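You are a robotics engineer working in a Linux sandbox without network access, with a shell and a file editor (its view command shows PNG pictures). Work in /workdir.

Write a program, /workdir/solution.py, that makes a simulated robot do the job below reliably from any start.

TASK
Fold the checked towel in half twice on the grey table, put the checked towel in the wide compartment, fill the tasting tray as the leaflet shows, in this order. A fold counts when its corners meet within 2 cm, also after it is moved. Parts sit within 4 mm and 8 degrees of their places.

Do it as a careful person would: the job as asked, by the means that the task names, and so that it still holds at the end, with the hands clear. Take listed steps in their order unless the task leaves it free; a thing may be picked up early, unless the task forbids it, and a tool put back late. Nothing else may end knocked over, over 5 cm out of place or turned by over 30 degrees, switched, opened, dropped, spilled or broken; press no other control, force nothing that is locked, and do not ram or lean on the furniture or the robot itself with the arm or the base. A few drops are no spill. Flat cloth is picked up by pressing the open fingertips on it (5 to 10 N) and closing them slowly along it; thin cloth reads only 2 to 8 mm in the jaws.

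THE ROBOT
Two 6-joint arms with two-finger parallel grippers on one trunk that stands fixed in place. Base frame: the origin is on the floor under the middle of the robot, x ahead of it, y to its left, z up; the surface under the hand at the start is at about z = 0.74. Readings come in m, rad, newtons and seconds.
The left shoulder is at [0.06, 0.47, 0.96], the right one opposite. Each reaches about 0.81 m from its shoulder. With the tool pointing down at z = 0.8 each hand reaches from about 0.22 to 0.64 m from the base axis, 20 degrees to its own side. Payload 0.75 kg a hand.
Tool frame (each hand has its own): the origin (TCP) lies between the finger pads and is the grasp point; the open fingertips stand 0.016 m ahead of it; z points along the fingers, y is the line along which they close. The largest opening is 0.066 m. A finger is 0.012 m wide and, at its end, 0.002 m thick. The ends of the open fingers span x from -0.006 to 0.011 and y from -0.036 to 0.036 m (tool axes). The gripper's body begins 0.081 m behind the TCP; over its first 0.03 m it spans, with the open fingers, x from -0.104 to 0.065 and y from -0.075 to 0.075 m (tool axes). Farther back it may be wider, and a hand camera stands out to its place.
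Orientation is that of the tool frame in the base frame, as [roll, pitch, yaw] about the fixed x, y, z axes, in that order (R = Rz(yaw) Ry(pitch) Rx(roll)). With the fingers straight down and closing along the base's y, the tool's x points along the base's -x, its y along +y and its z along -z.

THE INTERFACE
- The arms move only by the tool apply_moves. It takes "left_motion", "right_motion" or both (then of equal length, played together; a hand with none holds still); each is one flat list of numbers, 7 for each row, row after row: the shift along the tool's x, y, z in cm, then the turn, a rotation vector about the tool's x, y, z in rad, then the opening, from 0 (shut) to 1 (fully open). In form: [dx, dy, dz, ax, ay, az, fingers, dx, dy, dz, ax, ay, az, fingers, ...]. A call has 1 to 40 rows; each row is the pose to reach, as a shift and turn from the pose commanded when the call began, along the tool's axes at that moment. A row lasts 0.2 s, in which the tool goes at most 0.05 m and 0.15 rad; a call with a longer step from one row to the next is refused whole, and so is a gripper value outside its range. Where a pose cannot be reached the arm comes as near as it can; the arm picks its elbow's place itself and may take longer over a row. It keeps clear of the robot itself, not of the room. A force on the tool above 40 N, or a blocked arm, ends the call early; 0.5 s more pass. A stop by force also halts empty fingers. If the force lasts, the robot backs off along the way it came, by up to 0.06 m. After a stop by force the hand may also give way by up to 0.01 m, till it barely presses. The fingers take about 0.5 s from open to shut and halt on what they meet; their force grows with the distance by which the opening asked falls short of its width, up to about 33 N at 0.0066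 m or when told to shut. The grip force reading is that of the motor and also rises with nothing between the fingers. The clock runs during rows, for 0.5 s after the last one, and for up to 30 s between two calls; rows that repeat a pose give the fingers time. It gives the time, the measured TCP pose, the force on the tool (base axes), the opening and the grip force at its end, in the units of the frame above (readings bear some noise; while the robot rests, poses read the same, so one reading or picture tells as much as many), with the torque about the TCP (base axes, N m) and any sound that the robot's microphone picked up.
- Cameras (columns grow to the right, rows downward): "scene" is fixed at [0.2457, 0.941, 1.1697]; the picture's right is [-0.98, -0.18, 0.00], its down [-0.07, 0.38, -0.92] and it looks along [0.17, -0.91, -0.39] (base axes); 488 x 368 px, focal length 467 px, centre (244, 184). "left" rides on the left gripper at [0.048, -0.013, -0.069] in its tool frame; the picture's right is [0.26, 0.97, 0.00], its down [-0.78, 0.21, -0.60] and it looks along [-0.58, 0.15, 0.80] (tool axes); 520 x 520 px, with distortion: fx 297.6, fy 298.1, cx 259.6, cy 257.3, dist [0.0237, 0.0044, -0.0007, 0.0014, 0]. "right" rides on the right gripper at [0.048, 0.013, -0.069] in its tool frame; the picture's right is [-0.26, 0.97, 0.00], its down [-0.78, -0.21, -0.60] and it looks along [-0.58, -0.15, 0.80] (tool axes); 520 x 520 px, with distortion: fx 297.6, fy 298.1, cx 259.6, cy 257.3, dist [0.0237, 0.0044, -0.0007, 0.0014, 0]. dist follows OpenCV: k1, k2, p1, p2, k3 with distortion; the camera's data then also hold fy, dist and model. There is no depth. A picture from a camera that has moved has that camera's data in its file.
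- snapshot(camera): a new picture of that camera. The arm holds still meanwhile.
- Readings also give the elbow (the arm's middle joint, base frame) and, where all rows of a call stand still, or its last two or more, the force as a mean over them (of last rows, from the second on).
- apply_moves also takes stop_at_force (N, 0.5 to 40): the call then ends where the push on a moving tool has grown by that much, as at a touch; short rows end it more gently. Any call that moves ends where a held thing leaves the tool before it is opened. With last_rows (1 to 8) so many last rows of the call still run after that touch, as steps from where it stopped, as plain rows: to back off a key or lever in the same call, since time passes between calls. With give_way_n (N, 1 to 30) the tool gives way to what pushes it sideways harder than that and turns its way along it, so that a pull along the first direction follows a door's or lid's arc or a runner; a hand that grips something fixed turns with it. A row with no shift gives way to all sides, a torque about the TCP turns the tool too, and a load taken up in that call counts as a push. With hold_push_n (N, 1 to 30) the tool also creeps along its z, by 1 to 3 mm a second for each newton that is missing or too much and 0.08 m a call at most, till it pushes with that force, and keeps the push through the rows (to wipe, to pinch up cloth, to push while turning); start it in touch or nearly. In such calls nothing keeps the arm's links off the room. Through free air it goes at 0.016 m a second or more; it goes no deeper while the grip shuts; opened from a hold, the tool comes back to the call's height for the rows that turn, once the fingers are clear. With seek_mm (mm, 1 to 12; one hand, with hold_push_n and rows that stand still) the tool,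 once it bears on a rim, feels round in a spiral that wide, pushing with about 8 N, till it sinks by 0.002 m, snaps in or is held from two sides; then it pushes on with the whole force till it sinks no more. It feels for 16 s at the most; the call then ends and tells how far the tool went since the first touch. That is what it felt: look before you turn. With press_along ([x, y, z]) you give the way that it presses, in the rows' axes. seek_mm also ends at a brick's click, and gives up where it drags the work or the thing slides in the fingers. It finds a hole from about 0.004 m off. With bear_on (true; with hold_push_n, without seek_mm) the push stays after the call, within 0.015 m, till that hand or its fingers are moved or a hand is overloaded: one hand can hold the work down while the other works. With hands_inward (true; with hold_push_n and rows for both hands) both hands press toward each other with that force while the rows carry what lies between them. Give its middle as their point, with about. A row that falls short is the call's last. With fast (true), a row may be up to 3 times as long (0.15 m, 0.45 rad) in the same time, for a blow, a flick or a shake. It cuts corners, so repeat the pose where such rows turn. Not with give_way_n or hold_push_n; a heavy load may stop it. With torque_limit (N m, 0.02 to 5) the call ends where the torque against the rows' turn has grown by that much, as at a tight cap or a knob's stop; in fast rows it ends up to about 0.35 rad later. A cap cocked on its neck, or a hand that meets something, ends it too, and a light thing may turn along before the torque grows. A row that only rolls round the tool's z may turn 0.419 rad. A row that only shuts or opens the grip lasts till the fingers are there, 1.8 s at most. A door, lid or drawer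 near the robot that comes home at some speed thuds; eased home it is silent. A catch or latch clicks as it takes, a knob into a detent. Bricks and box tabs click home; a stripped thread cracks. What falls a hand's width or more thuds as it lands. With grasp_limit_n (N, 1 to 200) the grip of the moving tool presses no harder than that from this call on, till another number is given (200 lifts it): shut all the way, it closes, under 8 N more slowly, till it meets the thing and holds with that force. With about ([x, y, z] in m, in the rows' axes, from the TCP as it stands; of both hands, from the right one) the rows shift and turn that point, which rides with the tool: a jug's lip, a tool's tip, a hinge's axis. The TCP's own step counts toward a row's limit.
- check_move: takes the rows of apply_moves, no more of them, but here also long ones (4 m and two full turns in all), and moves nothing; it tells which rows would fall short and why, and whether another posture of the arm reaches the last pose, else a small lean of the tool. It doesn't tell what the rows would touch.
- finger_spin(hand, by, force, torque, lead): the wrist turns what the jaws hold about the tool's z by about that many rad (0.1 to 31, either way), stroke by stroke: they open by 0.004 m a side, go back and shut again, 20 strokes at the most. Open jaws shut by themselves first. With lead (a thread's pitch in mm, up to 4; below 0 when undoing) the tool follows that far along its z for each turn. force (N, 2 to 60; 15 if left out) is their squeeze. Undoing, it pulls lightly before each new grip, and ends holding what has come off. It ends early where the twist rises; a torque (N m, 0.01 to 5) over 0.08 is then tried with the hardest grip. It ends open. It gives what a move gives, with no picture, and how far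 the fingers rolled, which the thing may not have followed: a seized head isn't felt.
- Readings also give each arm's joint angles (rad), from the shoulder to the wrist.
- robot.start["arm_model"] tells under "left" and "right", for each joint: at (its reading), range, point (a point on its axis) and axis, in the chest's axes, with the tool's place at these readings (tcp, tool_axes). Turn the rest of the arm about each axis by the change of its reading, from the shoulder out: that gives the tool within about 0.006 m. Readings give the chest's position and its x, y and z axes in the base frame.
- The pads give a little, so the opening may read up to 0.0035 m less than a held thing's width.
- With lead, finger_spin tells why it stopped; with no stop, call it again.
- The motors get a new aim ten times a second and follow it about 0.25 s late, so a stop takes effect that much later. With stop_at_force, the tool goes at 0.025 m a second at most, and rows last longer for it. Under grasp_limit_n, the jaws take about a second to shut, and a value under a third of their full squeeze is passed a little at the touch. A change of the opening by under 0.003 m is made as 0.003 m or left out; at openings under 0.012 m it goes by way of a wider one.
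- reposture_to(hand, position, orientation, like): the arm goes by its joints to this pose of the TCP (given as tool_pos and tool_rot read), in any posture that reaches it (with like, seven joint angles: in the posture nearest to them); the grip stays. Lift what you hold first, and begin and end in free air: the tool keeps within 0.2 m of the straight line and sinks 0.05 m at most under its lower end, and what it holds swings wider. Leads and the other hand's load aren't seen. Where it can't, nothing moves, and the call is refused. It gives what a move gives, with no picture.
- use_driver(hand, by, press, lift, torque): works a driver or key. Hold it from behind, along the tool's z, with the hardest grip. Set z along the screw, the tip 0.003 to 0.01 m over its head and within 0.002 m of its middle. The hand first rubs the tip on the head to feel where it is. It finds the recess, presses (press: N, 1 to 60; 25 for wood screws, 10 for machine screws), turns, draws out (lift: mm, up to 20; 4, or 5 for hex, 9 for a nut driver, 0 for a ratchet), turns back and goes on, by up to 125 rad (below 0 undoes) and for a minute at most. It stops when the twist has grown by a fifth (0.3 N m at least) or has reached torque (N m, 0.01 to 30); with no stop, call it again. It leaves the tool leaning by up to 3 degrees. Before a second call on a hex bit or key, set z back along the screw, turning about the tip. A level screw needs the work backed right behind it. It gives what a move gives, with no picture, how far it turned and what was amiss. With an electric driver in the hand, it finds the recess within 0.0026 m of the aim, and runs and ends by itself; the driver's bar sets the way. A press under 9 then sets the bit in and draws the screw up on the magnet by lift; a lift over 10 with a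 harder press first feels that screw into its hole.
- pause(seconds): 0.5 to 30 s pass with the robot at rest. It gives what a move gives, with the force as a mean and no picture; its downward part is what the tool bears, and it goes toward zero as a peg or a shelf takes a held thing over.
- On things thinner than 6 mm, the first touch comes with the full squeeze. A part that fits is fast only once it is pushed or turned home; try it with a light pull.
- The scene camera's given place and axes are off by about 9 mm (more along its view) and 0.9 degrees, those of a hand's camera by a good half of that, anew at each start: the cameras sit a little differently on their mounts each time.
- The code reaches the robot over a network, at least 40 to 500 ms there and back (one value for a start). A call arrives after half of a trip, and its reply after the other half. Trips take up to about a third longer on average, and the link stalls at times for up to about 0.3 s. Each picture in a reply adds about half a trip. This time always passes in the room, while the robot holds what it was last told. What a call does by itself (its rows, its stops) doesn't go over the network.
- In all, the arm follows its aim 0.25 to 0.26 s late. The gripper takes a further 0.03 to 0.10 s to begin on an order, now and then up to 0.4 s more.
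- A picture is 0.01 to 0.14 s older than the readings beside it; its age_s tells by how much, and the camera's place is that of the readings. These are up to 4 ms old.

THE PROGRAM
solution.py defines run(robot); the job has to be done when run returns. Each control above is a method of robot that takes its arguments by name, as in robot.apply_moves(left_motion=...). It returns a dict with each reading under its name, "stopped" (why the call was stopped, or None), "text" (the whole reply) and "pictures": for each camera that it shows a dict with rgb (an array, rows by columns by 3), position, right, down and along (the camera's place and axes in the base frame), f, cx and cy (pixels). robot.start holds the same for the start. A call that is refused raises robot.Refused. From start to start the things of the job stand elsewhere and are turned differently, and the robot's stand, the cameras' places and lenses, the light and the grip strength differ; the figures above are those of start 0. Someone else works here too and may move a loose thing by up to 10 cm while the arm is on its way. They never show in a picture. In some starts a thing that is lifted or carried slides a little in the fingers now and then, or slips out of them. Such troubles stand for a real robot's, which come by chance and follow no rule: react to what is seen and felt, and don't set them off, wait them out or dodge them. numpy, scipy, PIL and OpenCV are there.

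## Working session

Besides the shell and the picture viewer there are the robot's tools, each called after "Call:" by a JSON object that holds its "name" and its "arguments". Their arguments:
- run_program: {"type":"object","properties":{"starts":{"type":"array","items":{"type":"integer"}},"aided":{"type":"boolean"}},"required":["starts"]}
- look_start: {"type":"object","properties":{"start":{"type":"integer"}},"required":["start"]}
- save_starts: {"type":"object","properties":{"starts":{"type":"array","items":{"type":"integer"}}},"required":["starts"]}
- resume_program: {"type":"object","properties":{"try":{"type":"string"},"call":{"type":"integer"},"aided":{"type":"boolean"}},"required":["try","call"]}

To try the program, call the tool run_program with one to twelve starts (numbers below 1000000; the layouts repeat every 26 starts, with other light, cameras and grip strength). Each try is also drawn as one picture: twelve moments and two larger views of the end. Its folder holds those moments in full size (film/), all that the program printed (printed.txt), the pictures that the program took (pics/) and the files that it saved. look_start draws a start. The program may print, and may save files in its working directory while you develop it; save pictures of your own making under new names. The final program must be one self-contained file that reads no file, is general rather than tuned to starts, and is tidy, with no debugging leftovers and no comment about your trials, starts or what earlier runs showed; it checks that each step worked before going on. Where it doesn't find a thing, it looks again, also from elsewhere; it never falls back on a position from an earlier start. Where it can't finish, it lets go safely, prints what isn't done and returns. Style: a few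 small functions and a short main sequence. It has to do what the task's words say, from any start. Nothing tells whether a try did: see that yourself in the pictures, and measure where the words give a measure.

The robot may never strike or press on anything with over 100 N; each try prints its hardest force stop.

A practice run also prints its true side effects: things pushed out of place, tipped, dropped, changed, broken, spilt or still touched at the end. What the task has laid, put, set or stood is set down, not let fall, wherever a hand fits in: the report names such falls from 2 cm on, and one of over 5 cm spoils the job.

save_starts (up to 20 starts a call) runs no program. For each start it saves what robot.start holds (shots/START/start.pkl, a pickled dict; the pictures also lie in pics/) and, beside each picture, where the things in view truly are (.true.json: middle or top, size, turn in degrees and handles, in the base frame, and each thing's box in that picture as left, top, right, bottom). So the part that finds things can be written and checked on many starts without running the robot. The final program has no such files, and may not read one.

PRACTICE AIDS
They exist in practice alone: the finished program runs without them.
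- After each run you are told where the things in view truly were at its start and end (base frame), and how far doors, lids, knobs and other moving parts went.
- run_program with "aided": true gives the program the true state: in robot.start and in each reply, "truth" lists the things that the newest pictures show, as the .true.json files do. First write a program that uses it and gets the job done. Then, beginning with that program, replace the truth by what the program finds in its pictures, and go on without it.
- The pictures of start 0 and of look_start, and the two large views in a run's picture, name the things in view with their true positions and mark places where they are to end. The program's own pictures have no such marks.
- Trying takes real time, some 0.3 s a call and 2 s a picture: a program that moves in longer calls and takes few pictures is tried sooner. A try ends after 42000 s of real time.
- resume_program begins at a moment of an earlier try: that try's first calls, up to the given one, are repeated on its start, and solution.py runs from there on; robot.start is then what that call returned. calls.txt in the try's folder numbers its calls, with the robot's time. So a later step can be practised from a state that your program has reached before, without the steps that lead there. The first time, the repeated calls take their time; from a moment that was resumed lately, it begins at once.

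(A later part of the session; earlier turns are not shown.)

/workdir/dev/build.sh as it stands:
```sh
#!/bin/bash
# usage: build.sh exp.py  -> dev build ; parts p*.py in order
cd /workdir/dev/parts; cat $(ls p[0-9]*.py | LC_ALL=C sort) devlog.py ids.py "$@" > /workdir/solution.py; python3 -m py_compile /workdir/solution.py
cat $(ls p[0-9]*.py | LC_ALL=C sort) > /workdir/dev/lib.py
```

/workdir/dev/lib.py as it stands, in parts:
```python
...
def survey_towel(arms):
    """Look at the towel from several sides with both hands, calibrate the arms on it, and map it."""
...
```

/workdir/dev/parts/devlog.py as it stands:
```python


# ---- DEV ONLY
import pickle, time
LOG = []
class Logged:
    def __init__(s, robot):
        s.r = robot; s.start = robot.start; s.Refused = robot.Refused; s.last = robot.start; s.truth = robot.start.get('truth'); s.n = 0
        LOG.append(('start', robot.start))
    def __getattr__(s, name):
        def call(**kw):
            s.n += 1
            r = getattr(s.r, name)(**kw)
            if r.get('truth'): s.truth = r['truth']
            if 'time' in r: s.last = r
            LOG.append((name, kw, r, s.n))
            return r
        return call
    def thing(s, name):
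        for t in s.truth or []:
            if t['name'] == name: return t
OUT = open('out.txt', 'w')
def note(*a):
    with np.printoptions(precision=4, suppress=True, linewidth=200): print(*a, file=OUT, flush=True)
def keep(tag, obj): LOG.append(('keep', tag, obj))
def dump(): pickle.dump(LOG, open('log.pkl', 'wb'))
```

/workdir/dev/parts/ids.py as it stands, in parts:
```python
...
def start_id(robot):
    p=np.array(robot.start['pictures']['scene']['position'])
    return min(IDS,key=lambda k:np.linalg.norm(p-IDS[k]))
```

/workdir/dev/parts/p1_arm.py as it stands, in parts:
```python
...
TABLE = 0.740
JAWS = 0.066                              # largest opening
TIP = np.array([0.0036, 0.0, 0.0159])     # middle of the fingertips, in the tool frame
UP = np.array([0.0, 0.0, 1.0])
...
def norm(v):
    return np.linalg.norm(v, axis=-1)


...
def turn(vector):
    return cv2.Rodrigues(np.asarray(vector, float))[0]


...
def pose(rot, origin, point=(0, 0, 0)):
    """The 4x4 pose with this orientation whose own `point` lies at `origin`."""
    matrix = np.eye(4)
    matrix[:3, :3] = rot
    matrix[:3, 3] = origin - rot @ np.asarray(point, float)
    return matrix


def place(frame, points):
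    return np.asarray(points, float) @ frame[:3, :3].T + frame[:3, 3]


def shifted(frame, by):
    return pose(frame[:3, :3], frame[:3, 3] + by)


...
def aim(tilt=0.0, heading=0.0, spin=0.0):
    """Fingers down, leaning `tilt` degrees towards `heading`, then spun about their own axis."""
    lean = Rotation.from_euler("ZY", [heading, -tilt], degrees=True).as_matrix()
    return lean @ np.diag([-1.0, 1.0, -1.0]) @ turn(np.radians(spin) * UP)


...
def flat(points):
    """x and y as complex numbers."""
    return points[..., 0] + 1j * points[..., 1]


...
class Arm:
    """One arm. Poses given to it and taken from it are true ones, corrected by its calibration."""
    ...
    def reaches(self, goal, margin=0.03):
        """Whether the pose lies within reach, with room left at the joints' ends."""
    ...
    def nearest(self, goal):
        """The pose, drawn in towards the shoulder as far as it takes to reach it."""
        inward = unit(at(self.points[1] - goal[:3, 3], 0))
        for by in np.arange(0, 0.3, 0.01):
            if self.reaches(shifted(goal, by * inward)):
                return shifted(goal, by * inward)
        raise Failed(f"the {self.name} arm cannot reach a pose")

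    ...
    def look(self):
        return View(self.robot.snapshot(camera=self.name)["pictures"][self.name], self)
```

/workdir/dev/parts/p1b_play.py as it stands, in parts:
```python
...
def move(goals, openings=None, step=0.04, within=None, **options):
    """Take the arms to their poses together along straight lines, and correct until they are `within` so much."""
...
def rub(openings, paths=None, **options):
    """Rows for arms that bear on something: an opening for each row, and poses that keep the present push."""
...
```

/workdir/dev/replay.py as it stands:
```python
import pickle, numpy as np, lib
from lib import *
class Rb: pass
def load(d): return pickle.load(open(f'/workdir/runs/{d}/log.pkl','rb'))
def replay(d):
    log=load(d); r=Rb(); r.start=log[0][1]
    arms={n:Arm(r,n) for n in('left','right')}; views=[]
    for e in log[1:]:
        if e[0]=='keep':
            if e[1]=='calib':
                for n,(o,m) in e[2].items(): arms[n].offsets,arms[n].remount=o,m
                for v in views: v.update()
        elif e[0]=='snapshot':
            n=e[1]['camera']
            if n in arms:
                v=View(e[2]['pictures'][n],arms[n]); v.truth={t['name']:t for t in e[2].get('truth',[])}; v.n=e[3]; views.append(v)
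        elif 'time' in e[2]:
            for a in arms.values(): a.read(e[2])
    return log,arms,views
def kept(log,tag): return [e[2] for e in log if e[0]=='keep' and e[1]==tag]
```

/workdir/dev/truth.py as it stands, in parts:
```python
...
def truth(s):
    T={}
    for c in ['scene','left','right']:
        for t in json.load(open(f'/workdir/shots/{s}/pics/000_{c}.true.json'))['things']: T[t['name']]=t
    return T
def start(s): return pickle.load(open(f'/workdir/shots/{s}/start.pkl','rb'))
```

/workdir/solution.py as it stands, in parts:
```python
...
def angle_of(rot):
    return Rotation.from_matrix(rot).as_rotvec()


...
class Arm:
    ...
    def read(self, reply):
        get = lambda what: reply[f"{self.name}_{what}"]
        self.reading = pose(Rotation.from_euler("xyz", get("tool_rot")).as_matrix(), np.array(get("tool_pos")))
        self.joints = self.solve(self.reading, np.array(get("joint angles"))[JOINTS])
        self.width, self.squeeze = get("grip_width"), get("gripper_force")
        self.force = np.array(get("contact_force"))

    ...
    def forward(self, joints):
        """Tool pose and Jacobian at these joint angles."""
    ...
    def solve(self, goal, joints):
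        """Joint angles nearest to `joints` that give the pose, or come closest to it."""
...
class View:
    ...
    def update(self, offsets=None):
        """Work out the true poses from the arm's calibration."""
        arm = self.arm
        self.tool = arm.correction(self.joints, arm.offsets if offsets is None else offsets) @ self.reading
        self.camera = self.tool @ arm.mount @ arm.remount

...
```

View /workdir/dev/m.png

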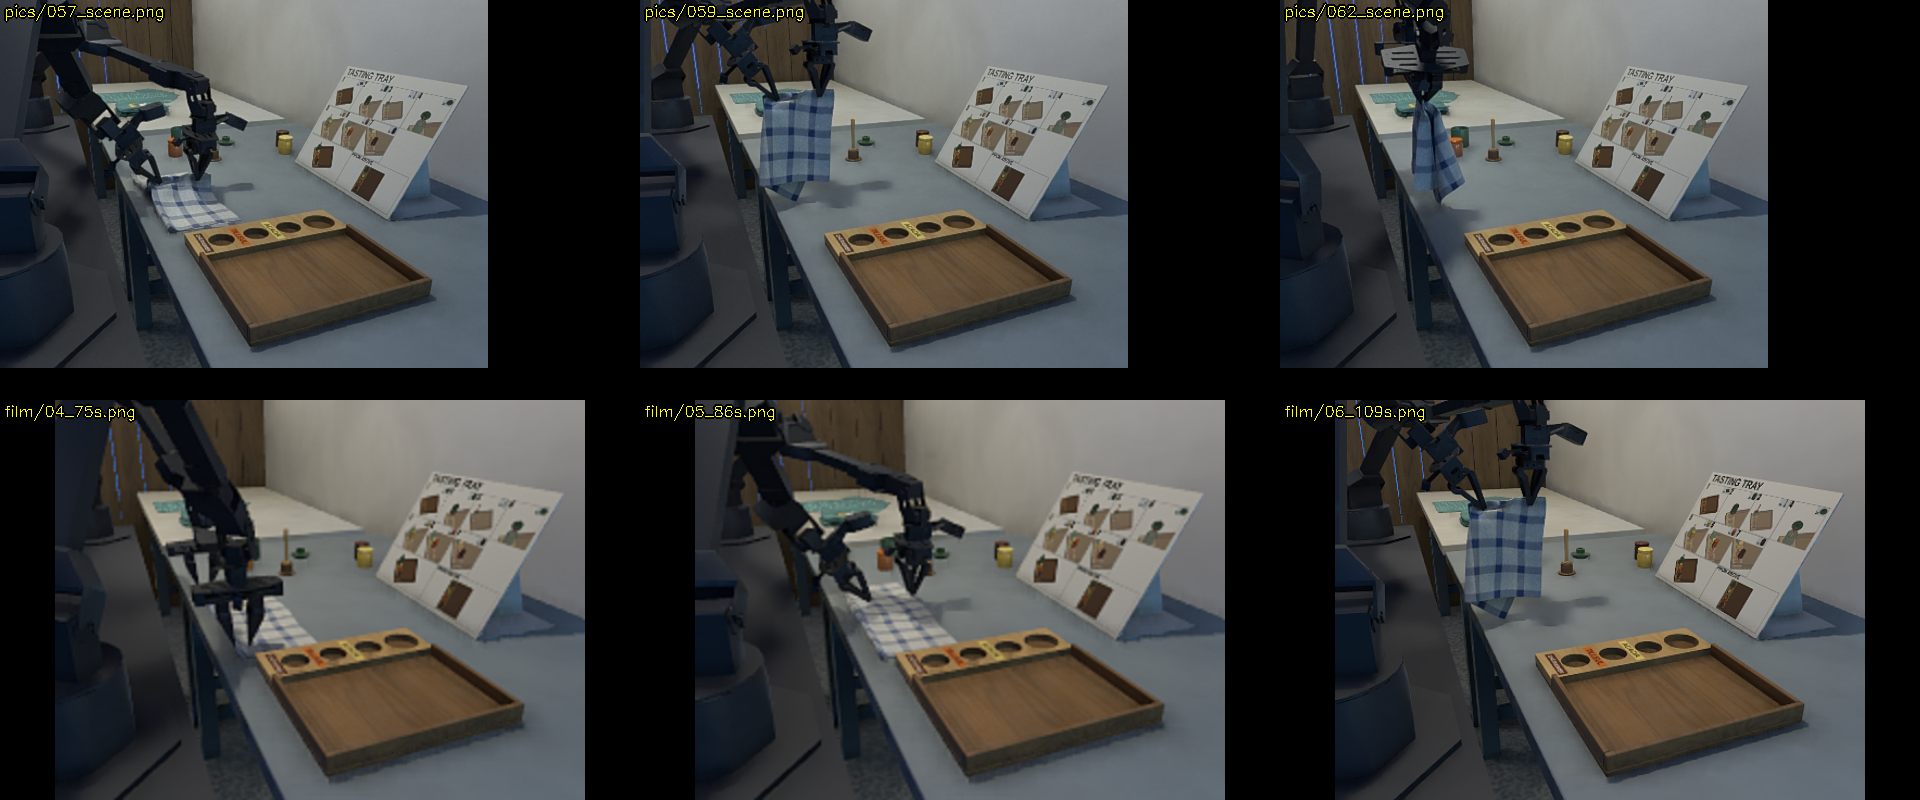

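```bash
cd /workdir/dev; cat > parts/cloth1.py <<'EOF'
def xyz(c, z): return np.array([c.real, c.imag, z])
def corners(robot): return np.array(robot.thing('checked towel')['own_corners'])
def tw(robot, tag):
    t = robot.thing('checked towel'); c = corners(robot)
    note(tag, robot.last['time'], 'top', t['top_z'], 'open', t['lies_open'], 'gaps', [int(1000*norm(c[i]-c[j])) for i, j in ((0,1),(2,3),(0,3),(1,2),(0,2),(1,3))], '|', (c*1000).astype(int).tolist())
def shot(robot, tag): robot.snapshot(camera='scene'); tw(robot, tag)
N = 14
def top_path(spot, tilt, heading, opening, z=.001):
    toe = TIP + [0.0048*(tilt > 10), 0, 0]
    return [pose(aim(tilt, heading), xyz(spot, TABLE+z), toe)]*(N+1), np.linspace(opening, 0, N+1)
def edge_path(edge, out, tilt, heading, overlap, roll=3.0, opening=1.0, still=1.0):
    out3 = xyz(out, 0); rot = turn(np.radians(roll)*np.cross(UP, out3)) @ aim(tilt, heading)
    outer = np.sign(rot[:, 1] @ out3); toe = TIP + [0.0048*(tilt > 10), 0, 0]
    ws = np.linspace(opening, 0, N+1)*JAWS
    return [pose(rot, xyz(edge + out*(w - overlap + (1-still)*(ws[0]-w)/2), TABLE+.0005), toe + [0, outer*w/2, 0]) for w in ws], ws/JAWS
def pinch(robot, plans, force=7):
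    first = {a: p[0][0] for a, p in plans.items()}
    down = [round(float(v), 3) for v in -list(first.values())[0][2, :3]]
    move({a: shifted(g, .012*UP) for a, g in first.items()}, {a: p[1][0] for a, p in plans.items()}, within=.002)
    move(first, step=.004, free=False)
    rub({a: [p[1][0]]*6 for a, p in plans.items()}, hold_push_n=force, press_along=down)
    note(' press', [a.tip - place(first[a], TIP) for a in plans], [a.force for a in plans])
    r = rub({a: np.r_[p[1][1:], 0, 0, 0] for a, p in plans.items()}, {a: p[0][1:] for a, p in plans.items()}, hold_push_n=force, press_along=down)
    if r['stopped']:
        note(' stop', r['stopped'][:50], [a.width for a in plans])
        rub({a: [a.width/JAWS]*5 for a in plans}, hold_push_n=force, press_along=down)
        rub({a: np.r_[np.linspace(a.width/JAWS, 0, 4)[1:], 0, 0, 0] for a in plans}, hold_push_n=force, press_along=down)
    note(' closed', [a.width for a in plans], [a.tip - place(p[0][-1], TIP) for a, p in plans.items()])
    return {a: p[0][-1] for a, p in plans.items()}
def carry(goals, mid, ways, step=.012):
    for xy, z, yaw in ways:
        frame = pose(turn(np.radians(yaw)*UP), xyz(xy, TABLE+z), xyz(mid, TABLE))
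        r = move({a: frame@g for a, g in goals.items()}, step=step)
        if r['stopped'] or min(a.width for a in goals) < .001: note('  carry', z, r['stopped'], [a.width for a in goals])
def letgo(arms, opening=.35):
    rub({a: np.linspace(0, opening, 4)[1:] for a in arms})
    move({a: shifted(a.goal, .05*UP) for a in arms}, step=.015)
def fold1(robot, arms, bias=.002, opening=.8, inset=.028):
    L, R = arms
    sheet = survey_towel(arms); keep('calib', {a.name: (a.offsets, a.remount) for a in arms})
    gauge = np.mean(sheet(np.array([0,.3,.3+.4j,.4j])) - flat(corners(robot))); keep('gauge', gauge); note('gauge', gauge)
    tray = robot.thing('tasting tray')['centre']; x0 = max(tray[0]-.19+.025, .30) + gauge.real
    spots = {a: sheet(.15+bias+.2j+a.side*(.2-inset)*1j) for a in arms}; mid = (spots[L]+spots[R])/2
    yaw = np.degrees(np.angle((spots[L]-spots[R])/1j))
    plans = {a: top_path(spots[a], 0, yaw-90*a.side, opening) for a in arms}
    move({a: a.nearest(shifted(p[0][0], .14*UP)) for a, p in plans.items()})
    goals = pinch(robot, plans)
    y = mid.imag*1j
    carry(goals, mid, [(mid, .05, 0), (x0+.175+y, .165, -yaw), (x0+.155+y, .135, -yaw), (x0+.09+y, .07, -yaw), (x0+.012+y, .010, -yaw)])
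    letgo(arms); shot(robot, 'fold1')
    return gauge, x0, y
EOF
cat > parts/exp7.py <<'EOF'
VARS = {0:('top',.7,.040,.040,1), 1:('top',.5,.035,.035,1), 2:('edge',1,.040,.045,0), 3:('top',.7,.030,.030,1), 4:('edge',1,.030,.040,1), 6:('top',.8,.045,.050,0), 7:('top',.6,.035,.040,1), 8:('edge',1,.035,.035,1)}
def run(robot):
    sid = start_id(robot); robot = Logged(robot)
    arms = L, R = Arm(robot, 'left'), Arm(robot, 'right')
    mode, opening, overlap, overlap3, still3 = VARS[sid]; note(sid, VARS[sid])
    try:
        gauge, x0, y = fold1(robot, arms)
        move({a: a.nearest(pose(aim(-15, 0), xyz(x0+.01+y+a.side*.16j, .89))) for a in arms}); L.look(); R.look()
        move({a: a.nearest(pose(aim(0, -90*a.side), xyz(x0+.08+y+a.side*.19j, .88))) for a in arms}); L.look(); R.look(); shot(robot, 'seen')
        c = flat(corners(robot)) + gauge
        far = c.mean(); along = (c[2]+c[3]-c[0]-c[1]); along /= abs(along); out = along/1j; yaw = np.degrees(np.angle(out))
        far -= out*0.5*abs(((c[1]+c[2]-c[0]-c[3])/2/out).real)
        near = far - .148*out
        plans = {L: edge_path(far, out, 38, yaw-90, overlap)}
        plans[R] = top_path(near+.025*out, 38, yaw, opening, .003) if mode == 'top' else edge_path(near, -out, 38, yaw+90, .02, opening=.6)
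        move({a: shifted(p[0][0], np.array([0, a.side*.08, .08])) for a, p in plans.items()})
        move({a: shifted(p[0][0], .04*UP) for a, p in plans.items()}, step=.02); shot(robot, 'over')
        goals = pinch(robot, plans); L.look(); R.look()
        mid = (far+near)/2; y1 = -.085j + mid.real
        carry(goals, mid, [(mid, .05, 0)]); shot(robot, 'lift')
        carry(goals, mid, [(y1+.17j-.01, .215, -yaw)]); shot(robot, 'hang'); note('  forces', [a.force for a in goals], [a.width for a in goals])
        carry(goals, mid, [(y1+.205j, .20, -yaw) if 0 else (y1+.17j, .185, -yaw), (y1+.08j, .09, -yaw), (y1-.015j, .012, -yaw)]); shot(robot, 'laid')
        letgo(arms, .5); shot(robot, 'fold2')
        move({L: L.nearest(pose(aim(-10, -60), xyz(y1+.26j-.06, .90))), R: R.nearest(pose(aim(-10, 60), xyz(y1-.06j-.06, .90)))}); L.look(); R.look()
        move({L: pose(aim(-15,0), np.array([.33,.32,1.0]))}); L.look()
        c = flat(corners(robot)) + gauge
        crease = c.mean() - .075 - .197j; note('crease', crease, 'planned', y1-.025j)
        plans = {R: edge_path(crease, -1j, 15, 0, overlap3, still=still3)}
        move({R: shifted(plans[R][0][0], .05*UP)}); R.look()
        goals = pinch(robot, plans); R.look()
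        tray = robot.thing('tasting tray')['centre']; home = tray[0]+1j*(tray[1]-.041) + gauge
        mid = flat(place(goals[R], TIP))
        carry(goals, mid, [(mid+.02j, .05, 0), (mid+.06j, .15, 0), (mid+.03j, .25, 0)]); shot(robot, 'hang')
        carry(goals, mid, [(home+.10, .25, -90)], step=.02); shot(robot, 'turned')
        carry(goals, mid, [(home+.10, .19, -90), (home+.0, .095, -90), (home-.095, .022, -90)])
        letgo([R], .5); move({R: pose(aim(-15, 0), xyz(home-.08, .93))}); R.look(); shot(robot, 'end')
        block = tray[0]+1j*(tray[1]+.10) + gauge
        move({R: R.nearest(pose(aim(-10, 0), xyz(block-.10, .90))), L: L.nearest(pose(aim(-15,0), np.array([.5,.35,1.0])))}); R.look(); L.look()
        move({R: R.nearest(pose(aim(0, 90), xyz(block-.06j, .88))), L: L.nearest(pose(aim(0,-40), np.array([.42,.42,.95])))}); R.look(); L.look()
        for name in ('honey pot', 'honey dipper', 'pot lid', 'pale honey jar', 'dark honey jar'):
            t = robot.thing(name)
            if not t: continue
            p = flat(np.array(t['centre'])) + gauge; h = np.degrees(np.angle(p-(.06+.47j)))
            move({L: L.nearest(pose(aim(10, h), xyz(p-.03*np.exp(1j*np.radians(h)), .90)))}); L.look()
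    except Failed as e:
        import traceback; note(traceback.format_exc()[-700:])
    finally:
        dump()
EOF
./build.sh cloth1.py exp7.py
cat > reach7.py <<'EOF'
from replay import *
log,arms,views=replay('009_start0'); L,R=arms['left'],arms['right']
for a in (L,R): a.offsets=np.zeros(6)
def ymax(a,x,z,rot):
    for y in np.arange(.25,-.3,-.01):
        if a.reaches(pose(rot,np.array([x,-a.side*y,z]),TIP)): return round(y,2)
for t in (30,38,45):
  for z in (.74,.85,.955):
    print(t,z,'R hd0',[ymax(R,x,z,aim(t,0)) for x in (.31,.36)],'R hd90',[ymax(R,x,z,aim(t,90)) for x in (.30,.35)],'L',[ymax(L,x,z,aim(t,-90)) for x in (.41,.46)])
EOF
python3 reach7.py
```

```text
30 0.74 R hd0 [np.float64(0.09), np.float64(0.08)] R hd90 [np.float64(0.17), np.float64(0.14)] L [np.float64(0.1), np.float64(0.06)]
30 0.85 R hd0 [np.float64(0.1), np.float64(0.09)] R hd90 [np.float64(0.18), np.float64(0.15)] L [np.float64(0.11), np.float64(0.07)]
30 0.955 R hd0 [np.float64(0.08), np.float64(0.06)] R hd90 [np.float64(0.15), np.float64(0.12)] L [np.float64(0.08), np.float64(0.04)]
38 0.74 R hd0 [np.float64(0.09), np.float64(0.08)] R hd90 [np.float64(0.19), np.float64(0.16)] L [np.float64(0.12), np.float64(0.08)]
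38 0.85 R hd0 [np.float64(0.11), np.float64(0.1)] R hd90 [np.float64(0.2), np.float64(0.18)] L [np.float64(0.14), np.float64(0.1)]
38 0.955 R hd0 [np.float64(0.09), np.float64(0.08)] R hd90 [np.float64(0.18), np.float64(0.15)] L [np.float64(0.11), np.float64(0.07)]
45 0.74 R hd0 [np.float64(0.09), np.float64(0.08)] R hd90 [np.float64(0.2), np.float64(0.17)] L [np.float64(0.13), np.float64(0.09)]
45 0.85 R hd0 [np.float64(0.12), np.float64(0.11)] R hd90 [np.float64(0.22), np.float64(0.2)] L [np.float64(0.16), np.float64(0.12)]
45 0.955 R hd0 [np.float64(0.1), np.float64(0.09)] R hd90 [np.float64(0.21), np.float64(0.18)] L [np.float64(0.14), np.float64(0.1)]
```

```bash
cd /workdir/dev; python3 - <<'EOF'
s=open('parts/cloth1.py').read()
s=s.replace("""    for xy, z, yaw in ways:
        frame = pose(turn(np.radians(yaw)*UP), xyz(xy, TABLE+z), xyz(mid, TABLE))""","""    for xy, z, yaw, *lean in ways:
        frame = pose(turn(np.radians([sum(lean), 0, 0]))@turn(np.radians(yaw)*UP), xyz(xy, TABLE+z), xyz(mid, TABLE))""")
open('parts/cloth1.py','w').write(s)
s=open('parts/exp7.py').read()
s=s.replace("6:('top',.8","10:('top',.8")
s=s.replace("y1 = -.085j + mid.real","y1 = -.08j + mid.real; ln = 15*(mode == 'top')")
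s=s.replace("[(y1+.17j-.01, .215, -yaw)]","[(y1+.205j, .215, -yaw, ln)]")
s=s.replace("[(y1+.205j, .20, -yaw) if 0 else (y1+.17j, .185, -yaw), (y1+.08j, .09, -yaw), (y1-.015j, .012, -yaw)]","[(y1+.19j, .185, -yaw, ln), (y1+.095j, .09, -yaw, ln/2), (y1-.005j, .012, -yaw)]")
open('parts/exp7.py','w').write(s)
EOF
./build.sh cloth1.py exp7.py
cat > fake.py <<'EOF'
"""Dry run of solution.py against a kinematic fake (no pictures): catches typos and reach problems."""
import sys, numpy as np, pickle, importlib.util, os, copy
from scipy.spatial.transform import Rotation
def fake_robot(S, start):
    class Fake:
        class Refused(Exception): pass
        def __init__(s):
            s.start=start; s.arms={n:S.Arm(s,n) for n in('left','right')}; s.state={k:v for k,v in start.items()}; s.t=0
        def apply_moves(s, **kw):
            for n,a in s.arms.items():
                rows=kw.get(n+'_motion')
                if rows is None: continue
                rows=np.array(rows).reshape(-1,7); assert len(rows)<=40
                base=a.forward(a.joints)[0]; prev=np.eye(4)
                for r in rows:
                    f=S.pose(S.turn(r[3:6]),r[:3]/100)
                    assert S.norm(f[:3,3]-prev[:3,3])<.05 and S.norm(S.angle_of(prev[:3,:3].T@f[:3,:3]))<.15, 'step'
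                    prev=f; a.joints=a.solve(base@f,a.joints)
                T=a.forward(a.joints)[0]; j=np.zeros(7); j[S.JOINTS]=a.joints
                s.state.update({n+'_tool_pos':T[:3,3],n+'_tool_rot':Rotation.from_matrix(T[:3,:3]).as_euler('xyz'),n+'_joint angles':j,n+'_grip_width':max(.002,rows[-1,6]*.066)})
            s.t+=len(rows if rows is not None else np.array(kw['left_motion']).reshape(-1,7))*.2+.7
            return dict(s.state,stopped=None,time=s.t)
        def snapshot(s,camera): return dict(pictures=start['pictures'])
    return Fake()
EOF
cat > dry7.py <<'EOF'
import os,sys; sys.path.insert(0,'/workdir'); os.makedirs('/tmp/dry',exist_ok=True)
from fake import *; from truth import *
os.chdir('/tmp/dry'); import solution as S
S.SAG=S.SAG*0; S.SLACK=S.SLACK*0
for s in (0,1,2,3,4,7,8,10):
    st=start(s); T=truth(s); st['truth']=list(T.values()); c=S.flat(np.array(T['checked towel']['own_corners']))
    S.survey_towel=lambda arms: (lambda p: c[0]+p*(c[1]-c[0])/abs(c[1]-c[0]))
    x0=max(T['tasting tray']['centre'][0]-.165,.30); y=c.mean().imag; state=[0]
    def shot(robot,tag):
        if tag=='fold1': robot.thing('checked towel')['own_corners']=[[x0+.14,y-.2,.74]]*2+[[x0+.14,y+.2,.74]]*2
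        if tag=='fold2': robot.thing('checked towel')['own_corners']=[[x0+.14,.11,.74]]*4
    S.shot=shot; S.note=lambda *a: print(*a) if 'Trace' in str(a) or 'Failed' in str(a) else None
    r=fake_robot(S,st); S.run(r); print(s,r.t)
EOF
python3 dry7.py
```

```text
0 127.30000000000001
1 126.50000000000003
2 126.50000000000003
3 126.10000000000002
4 125.10000000000001
7 128.3
8 125.50000000000004
10 126.10000000000002
```

Call:
{"name": "run_program", "arguments": {"starts": [0,1,2,3,4,7,8,10], "aided": true}}

```text
start 0: the program ran to its end; ended at 163 s after 105 calls; force stops 0; side effects: none; picture: runs/010_start0/film.png
truly, at the start (base frame, m): checked towel middle [0.386, 0.019, 0.741], its own corners [[0.231, -0.188, 0.741], [0.532, -0.186, 0.741], [0.535, 0.216, 0.741], [0.233, 0.214, 0.742]], 100% lying open; grey table top [0.585, -0.05, 0.74], turned -90.0 degrees; wide compartment top [0.41, -0.396, 0.748], turned -90.0 degrees; honey pot middle [0.7, 0.238, 0.77], turned 88.0 degrees; honey dipper middle [0.509, 0.302, 0.803], turned -83.0 degrees; pot lid middle [0.434, 0.385, 0.753], turned 16.0 degrees; pale honey jar middle [0.325, 0.314, 0.765], turned 99.0 degrees; amber honey jar middle [0.415, 0.292, 0.765], turned 18.0 degrees; dark honey jar middle [0.494, 0.485, 0.765], turned 90.0 degrees; tasting tray middle [0.41, -0.355, 0.755], turned -90.0 degrees; dipper stand middle [0.509, 0.302, 0.755], turned -83.0 degrees
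truly, at the end (base frame, m): checked towel middle [0.43, -0.376, 0.768], its own corners [[0.49, -0.325, 0.749], [0.454, -0.419, 0.749], [0.492, -0.475, 0.757], [0.53, -0.259, 0.758]], 29% lying open; wide compartment top [0.41, -0.396, 0.748], turned -90.0 degrees; honey pot middle [0.7, 0.238, 0.77], turned 88.0 degrees; honey dipper middle [0.509, 0.302, 0.803], turned -83.0 degrees; pot lid middle [0.434, 0.385, 0.753], turned 16.0 degrees; pale honey jar middle [0.325, 0.314, 0.765], turned 99.0 degrees; amber honey jar middle [0.415, 0.292, 0.765], turned 18.0 degrees; dark honey jar middle [0.494, 0.485, 0.765], turned 90.0 degrees; tasting tray middle [0.41, -0.355, 0.755], turned -90.0 degrees; dipper stand middle [0.509, 0.302, 0.755], turned -83.0 degrees; tray leaflet middle [0.773, -0.062, 0.873], turned -103.0 degrees

start 1: the program ran to its end; ended at 173 s after 106 calls; force stops 0; side effects: none; picture: runs/010_start1/film.png
truly, at the start (base frame, m): checked towel middle [0.48, 0.02, 0.741], its own corners [[0.328, -0.19, 0.741], [0.629, -0.183, 0.741], [0.625, 0.22, 0.741], [0.324, 0.213, 0.742]], 100% lying open; grey table top [0.585, -0.05, 0.74], turned -90.0 degrees; wide compartment top [0.41, -0.396, 0.748], turned -90.0 degrees; honey pot middle [0.614, 0.449, 0.77], turned -18.0 degrees; honey dipper middle [0.644, 0.265, 0.803], turned -70.0 degrees; pot lid middle [0.452, 0.298, 0.753], turned -119.0 degrees; pale honey jar middle [0.333, 0.37, 0.765], turned 72.0 degrees; amber honey jar middle [0.756, 0.31, 0.765], turned 130.0 degrees; dark honey jar middle [0.284, 0.282, 0.765], turned 132.0 degrees; tasting tray middle [0.41, -0.355, 0.755], turned -90.0 degrees; folded teal t-shirt middle [0.44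, 1.047, 0.771], turned -89.0 degrees
truly, at the end (base frame, m): checked towel middle [0.393, 0.011, 0.751], its own corners [[0.451, -0.123, 0.741], [0.383, 0.003, 0.771], [0.463, 0.103, 0.741], [0.406, 0.176, 0.741]], 31% lying open; grey table top [0.585, -0.05, 0.74], turned -90.0 degrees; wide compartment top [0.41, -0.396, 0.748], turned -90.0 degrees; honey pot middle [0.614, 0.449, 0.77], turned -18.0 degrees; honey dipper middle [0.644, 0.265, 0.803], turned -70.0 degrees; pot lid middle [0.452, 0.298, 0.753], turned -119.0 degrees; pale honey jar middle [0.333, 0.37, 0.765], turned 72.0 degrees; amber honey jar middle [0.756, 0.31, 0.765], turned 130.0 degrees; dark honey jar middle [0.284, 0.282, 0.765], turned 132.0 degrees; tasting tray middle [0.41, -0.355, 0.755], turned -90.0 degrees; tray leaflet middle [0.79, -0.156, 0.873], turned -77.0 degrees; dipper stand middle [0.644, 0.265, 0.755], turned -70.0 degrees

start 2: the program crashed; ended at 73 s after 43 calls; force stops 0; side effects: none; picture: runs/010_start2/film.png
truly, at the start (base frame, m): checked towel middle [0.42, 0.031, 0.741], its own corners [[0.262, -0.174, 0.741], [0.563, -0.177, 0.741], [0.572, 0.226, 0.741], [0.27, 0.229, 0.742]], 100% lying open; grey table top [0.585, -0.05, 0.74], turned -90.0 degrees; wide compartment top [0.41, -0.396, 0.748], turned -90.0 degrees; honey pot middle [0.365, 0.304, 0.77], turned -171.0 degrees; honey dipper middle [0.666, 0.231, 0.803], turned -117.0 degrees; pot lid middle [0.309, 0.447, 0.753], turned 61.0 degrees; pale honey jar middle [0.483, 0.307, 0.765], turned 149.0 degrees; amber honey jar middle [0.667, 0.34, 0.765], turned 56.0 degrees; dark honey jar middle [0.457, 0.492, 0.765], turned 52.0 degrees; tasting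 tray middle [0.41, -0.355, 0.755], turned -90.0 degrees; folded teal t-shirt middle [0.44, 1.047, 0.771], turned -89.0 degrees; folded teal t-shirt middle [0.432, 1.05, 0.75], turned -91.0 degrees
truly, at the end (base frame, m): checked towel middle [0.419, -0.029, 0.746], its own corners [[0.423, -0.206, 0.749], [0.446, -0.172, 0.746], [0.588, 0.118, 0.741], [0.303, 0.11, 0.742]], 59% lying open; grey table top [0.585, -0.05, 0.74], turned -90.0 degrees; wide compartment top [0.41, -0.396, 0.748], turned -90.0 degrees; honey pot middle [0.365, 0.304, 0.77], turned -171.0 degrees; honey dipper middle [0.666, 0.231, 0.803], turned -117.0 degrees; pot lid middle [0.309, 0.447, 0.753], turned 61.0 degrees; pale honey jar middle [0.483, 0.307, 0.765], turned 149.0 degrees; amber honey jar middle [0.667, 0.34, 0.765], turned 56.0 degrees; dark honey jar middle [0.457, 0.492, 0.765], turned 52.0 degrees; tasting tray middle [0.41, -0.355, 0.755], turned -90.0 degrees; dipper stand middle [0.666, 0.231, 0.755], turned -117.0 degrees
Traceback (most recent call last):
  File "solution.py", line 718, in run
    goals = pinch(robot, plans); L.look(); R.look()
  File "solution.py", line 668, in pinch
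    move({a: shifted(g, .012*UP) for a, g in first.items()}, {a: p[1][0] for a, p in plans.items()}, within=.002)
    ~~~~^^^^^^^^^^^^^^^^^^^^^^^^^^^^^^^^^^^^^^^^^^^^^^^^^^^^^^^^^^^^^^^^^^^^^^^^^^^^^^^^^^^^^^^^^^^^^^^^^^^^^^^^^
  File "solution.py", line 250, in move
    reply = play({arm: between(arm.goal, goal, count) + [goal] for arm, goal in goals.items()}, openings, **options)
  File "solution.py", line 234, in play
    reply = arm.robot.apply_moves(**rows, **options)
  File "solution.py", line 632, in call
    r = getattr(s.r, name)(**kw)
Refused: row 1 steps farther than a row can; nothing moved

start 3: the program crashed; ended at 97 s after 57 calls; force stops 0; side effects: none; picture: runs/010_start3/film.png
truly, at the start (base frame, m): checked towel middle [0.488, 0.018, 0.741], its own corners [[0.335, -0.191, 0.741], [0.637, -0.185, 0.741], [0.634, 0.217, 0.741], [0.333, 0.212, 0.742]], 100% lying open; grey table top [0.635, -0.05, 0.74], turned -90.0 degrees; wide compartment top [0.46, -0.396, 0.748], turned -90.0 degrees; honey pot middle [0.486, 0.451, 0.77], turned 77.0 degrees; honey dipper middle [0.536, 0.269, 0.803], turned -107.0 degrees; pot lid middle [0.63, 0.417, 0.753], turned 37.0 degrees; pale honey jar middle [0.763, 0.255, 0.765], turned -23.0 degrees; amber honey jar middle [0.444, 0.35, 0.765], turned -157.0 degrees; dark honey jar middle [0.79, 0.327, 0.765], turned 4.0 degrees; dipper stand middle [0.536, 0.269, 0.755], turned -107.0 degrees; tasting tray middle [0.46, -0.355, 0.755], turned -90.0 degrees
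truly, at the end (base frame, m): checked towel middle [0.395, 0.057, 0.746], its own corners [[0.336, -0.128, 0.741], [0.587, -0.022, 0.741], [0.391, 0.25, 0.741], [0.367, 0.142, 0.741]], 57% lying open; grey table top [0.635, -0.05, 0.74], turned -90.0 degrees; wide compartment top [0.46, -0.396, 0.748], turned -90.0 degrees; honey pot middle [0.486, 0.451, 0.77], turned 77.0 degrees; honey dipper middle [0.536, 0.269, 0.803], turned -107.0 degrees; pot lid middle [0.63, 0.417, 0.753], turned 37.0 degrees; pale honey jar middle [0.763, 0.255, 0.765], turned -23.0 degrees; amber honey jar middle [0.444, 0.35, 0.765], turned -157.0 degrees; dark honey jar middle [0.79, 0.327, 0.765], turned 4.0 degrees; dipper stand middle [0.536, 0.269, 0.755], turned -107.0 degrees; tasting tray middle [0.46, -0.355, 0.755], turned -90.0 degrees
Traceback (most recent call last):
  File "solution.py", line 721, in run
    carry(goals, mid, [(y1+.205j, .215, -yaw, ln)]); shot(robot, 'hang'); note('  forces', [a.force for a in goals], [a.width for a in goals])
    ~~~~~^^^^^^^^^^^^^^^^^^^^^^^^^^^^^^^^^^^^^^^^^^
  File "solution.py", line 682, in carry
    r = move({a: frame@g for a, g in goals.items()}, step=step)
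  File "solution.py", line 250, in move
    reply = play({arm: between(arm.goal, goal, count) + [goal] for arm, goal in goals.items()}, openings, **options)
  File "solution.py", line 234, in play
    reply = arm.robot.apply_moves(**rows, **options)
  File "solution.py", line 632, in call
    r = getattr(s.r, name)(**kw)
Refused: row 1 steps farther than a row can; nothing moved

start 4: the program ran to its end; ended at 177 s after 102 calls; force stops 0; side effects: none; picture: runs/010_start4/film.png
truly, at the start (base frame, m): checked towel middle [0.462, 0.022, 0.741], its own corners [[0.3, -0.18, 0.741], [0.601, -0.188, 0.741], [0.617, 0.215, 0.741], [0.316, 0.223, 0.742]], 100% lying open; grey table top [0.585, -0.05, 0.74], turned -90.0 degrees; wide compartment top [0.41, -0.396, 0.748], turned -90.0 degrees; honey pot middle [0.474, 0.424, 0.77], turned -62.0 degrees; honey dipper middle [0.674, 0.144, 0.803], turned -103.0 degrees; pot lid middle [0.487, 0.31, 0.753], turned 34.0 degrees; pale honey jar middle [0.394, 0.392, 0.765], turned -95.0 degrees; amber honey jar middle [0.397, 0.304, 0.765], turned -113.0 degrees; dark honey jar middle [0.296, 0.408, 0.765], turned -2.0 degrees; dipper stand middle [0.674, 0.144, 0.755], turned -103.0 degrees; tasting tray middle [0.41, -0.355, 0.755], turned -90.0 degrees
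truly, at the end (base frame, m): checked towel middle [0.334, 0.004, 0.753], its own corners [[0.306, 0.029, 0.741], [0.442, 0.041, 0.741], [0.426, 0.116, 0.741], [0.349, 0.114, 0.741]], 33% lying open; grey table top [0.585, -0.05, 0.74], turned -90.0 degrees; wide compartment top [0.41, -0.396, 0.748], turned -90.0 degrees; honey pot middle [0.474, 0.424, 0.77], turned -62.0 degrees; pot lid middle [0.487, 0.31, 0.753], turned 34.0 degrees; pale honey jar middle [0.394, 0.392, 0.765], turned -95.0 degrees; amber honey jar middle [0.397, 0.304, 0.765], turned -113.0 degrees; dark honey jar middle [0.296, 0.408, 0.765], turned -2.0 degrees; tasting tray middle [0.41, -0.355, 0.755], turned -90.0 degrees; tray leaflet middle [0.728, -0.188, 0.873], turned -89.0 degrees

start 7: the program ran to its end; ended at 190 s after 104 calls; force stops 0; side effects: none; picture: runs/010_start7/film.png
truly, at the start (base frame, m): checked towel middle [0.385, 0.02, 0.741], its own corners [[0.222, -0.181, 0.741], [0.523, -0.191, 0.741], [0.541, 0.211, 0.741], [0.24, 0.221, 0.742]], 100% lying open; grey table top [0.585, -0.05, 0.74], turned -90.0 degrees; wide compartment top [0.41, -0.396, 0.748], turned -90.0 degrees; honey pot middle [0.682, 0.295, 0.77], turned -131.0 degrees; honey dipper middle [0.577, 0.281, 0.803], turned -73.0 degrees; pot lid middle [0.525, 0.463, 0.753], turned 140.0 degrees; pale honey jar middle [0.265, 0.456, 0.765], turned -29.0 degrees; amber honey jar middle [0.281, 0.349, 0.765], turned -156.0 degrees; dark honey jar middle [0.52, 0.371, 0.765], turned 172.0 degrees; tasting tray middle [0.41, -0.355, 0.755], turned -90.0 degrees; tray leaflet middle [0.746, -0.07, 0.873], turned -106.0 degrees; folded teal t-shirt middle [0.44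, 1.047, 0.771], turned -89.0 degrees; folded teal t-shirt middle [0.432, 1.05, 0.75], turned -91.0 degrees
truly, at the end (base frame, m): checked towel middle [0.381, -0.001, 0.753], its own corners [[0.48, 0.033, 0.741], [0.474, 0.009, 0.741], [0.47, 0.05, 0.741], [0.43, 0.058, 0.743]], 23% lying open; grey table top [0.585, -0.05, 0.74], turned -90.0 degrees; wide compartment top [0.41, -0.396, 0.748], turned -90.0 degrees; honey pot middle [0.682, 0.295, 0.77], turned -131.0 degrees; honey dipper middle [0.577, 0.281, 0.803], turned -73.0 degrees; pot lid middle [0.525, 0.463, 0.753], turned 140.0 degrees; pale honey jar middle [0.265, 0.456, 0.765], turned -29.0 degrees; amber honey jar middle [0.281, 0.349, 0.765], turned -156.0 degrees; dark honey jar middle [0.52, 0.371, 0.765], turned 172.0 degrees; tasting tray middle [0.41, -0.355, 0.755], turned -90.0 degrees; dipper stand middle [0.577, 0.281, 0.755], turned -73.0 degrees; tray leaflet middle [0.746, -0.07, 0.873], turned -106.0 degrees

start 8: the program ran to its end; ended at 160 s after 103 calls; force stops 0; side effects: none; picture: runs/010_start8/film.png
truly, at the start (base frame, m): checked towel middle [0.38, 0.028, 0.741], its own corners [[0.225, -0.179, 0.741], [0.526, -0.177, 0.741], [0.529, 0.225, 0.741], [0.227, 0.223, 0.742]], 100% lying open; grey table top [0.585, -0.05, 0.74], turned -90.0 degrees; wide compartment top [0.41, -0.396, 0.748], turned -90.0 degrees; honey pot middle [0.63, 0.374, 0.77], turned 82.0 degrees; honey dipper middle [0.668, 0.259, 0.803], turned -72.0 degrees; pot lid middle [0.385, 0.382, 0.753], turned -141.0 degrees; pale honey jar middle [0.503, 0.323, 0.765], turned 35.0 degrees; amber honey jar middle [0.291, 0.337, 0.765], turned -97.0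 degrees; dark honey jar middle [0.299, 0.424, 0.765], turned 160.0 degrees; tasting tray middle [0.41, -0.355, 0.755], turned -90.0 degrees; folded teal t-shirt middle [0.44, 1.047, 0.771], turned -89.0 degrees; folded teal t-shirt middle [0.432, 1.05, 0.75], turned -91.0 degrees
truly, at the end (base frame, m): checked towel middle [0.381, 0.016, 0.754], its own corners [[0.407, -0.126, 0.743], [0.432, 0.055, 0.742], [0.473, 0.03, 0.742], [0.377, 0.19, 0.741]], 26% lying open; grey table top [0.585, -0.05, 0.74], turned -90.0 degrees; wide compartment top [0.41, -0.396, 0.748], turned -90.0 degrees; honey pot middle [0.63, 0.374, 0.77], turned 82.0 degrees; honey dipper middle [0.668, 0.259, 0.803], turned -72.0 degrees; pot lid middle [0.385, 0.382, 0.753], turned -141.0 degrees; pale honey jar middle [0.503, 0.323, 0.765], turned 35.0 degrees; amber honey jar middle [0.291, 0.337, 0.765], turned -97.0 degrees; dark honey jar middle [0.299, 0.424, 0.765], turned 160.0 degrees; tasting tray middle [0.41, -0.355, 0.755], turned -90.0 degrees; tray leaflet middle [0.809, -0.109, 0.873], turned -81.0 degrees

start 10: the program ran to its end; ended at 182 s after 100 calls; force stops 0; side effects: none; picture: runs/010_start10/film.png
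truly, at the start (base frame, m): checked towel middle [0.452, 0.021, 0.741], its own corners [[0.284, -0.176, 0.741], [0.585, -0.193, 0.741], [0.613, 0.209, 0.741], [0.312, 0.226, 0.742]], 100% lying open; grey table top [0.585, -0.05, 0.74], turned -90.0 degrees; wide compartment top [0.41, -0.396, 0.748], turned -90.0 degrees; honey pot middle [0.518, 0.412, 0.77], turned 23.0 degrees; honey dipper middle [0.709, 0.218, 0.803], turned -79.0 degrees; pot lid middle [0.411, 0.337, 0.753], turned -27.0 degrees; pale honey jar middle [0.432, 0.421, 0.765], turned -64.0 degrees; amber honey jar middle [0.3, 0.295, 0.765], turned 69.0 degrees; dark honey jar middle [0.354, 0.461, 0.765], turned -122.0 degrees; tasting tray middle [0.41, -0.355, 0.755], turned -90.0 degrees
truly, at the end (base frame, m): checked towel middle [0.436, -0.37, 0.765], its own corners [[0.427, -0.288, 0.773], [0.442, -0.443, 0.749], [0.515, -0.462, 0.751], [0.502, -0.259, 0.749]], 31% lying open; honey pot middle [0.518, 0.412, 0.77], turned 23.0 degrees; honey dipper middle [0.709, 0.218, 0.803], turned -79.0 degrees; pot lid middle [0.411, 0.337, 0.753], turned -27.0 degrees; pale honey jar middle [0.432, 0.421, 0.765], turned -64.0 degrees; amber honey jar middle [0.3, 0.295, 0.765], turned 69.0 degrees; dark honey jar middle [0.354, 0.461, 0.765], turned -122.0 degrees; tasting tray middle [0.41, -0.355, 0.755], turned -90.0 degrees; tray leaflet middle [0.76, -0.054, 0.873], turned -89.0 degrees
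```

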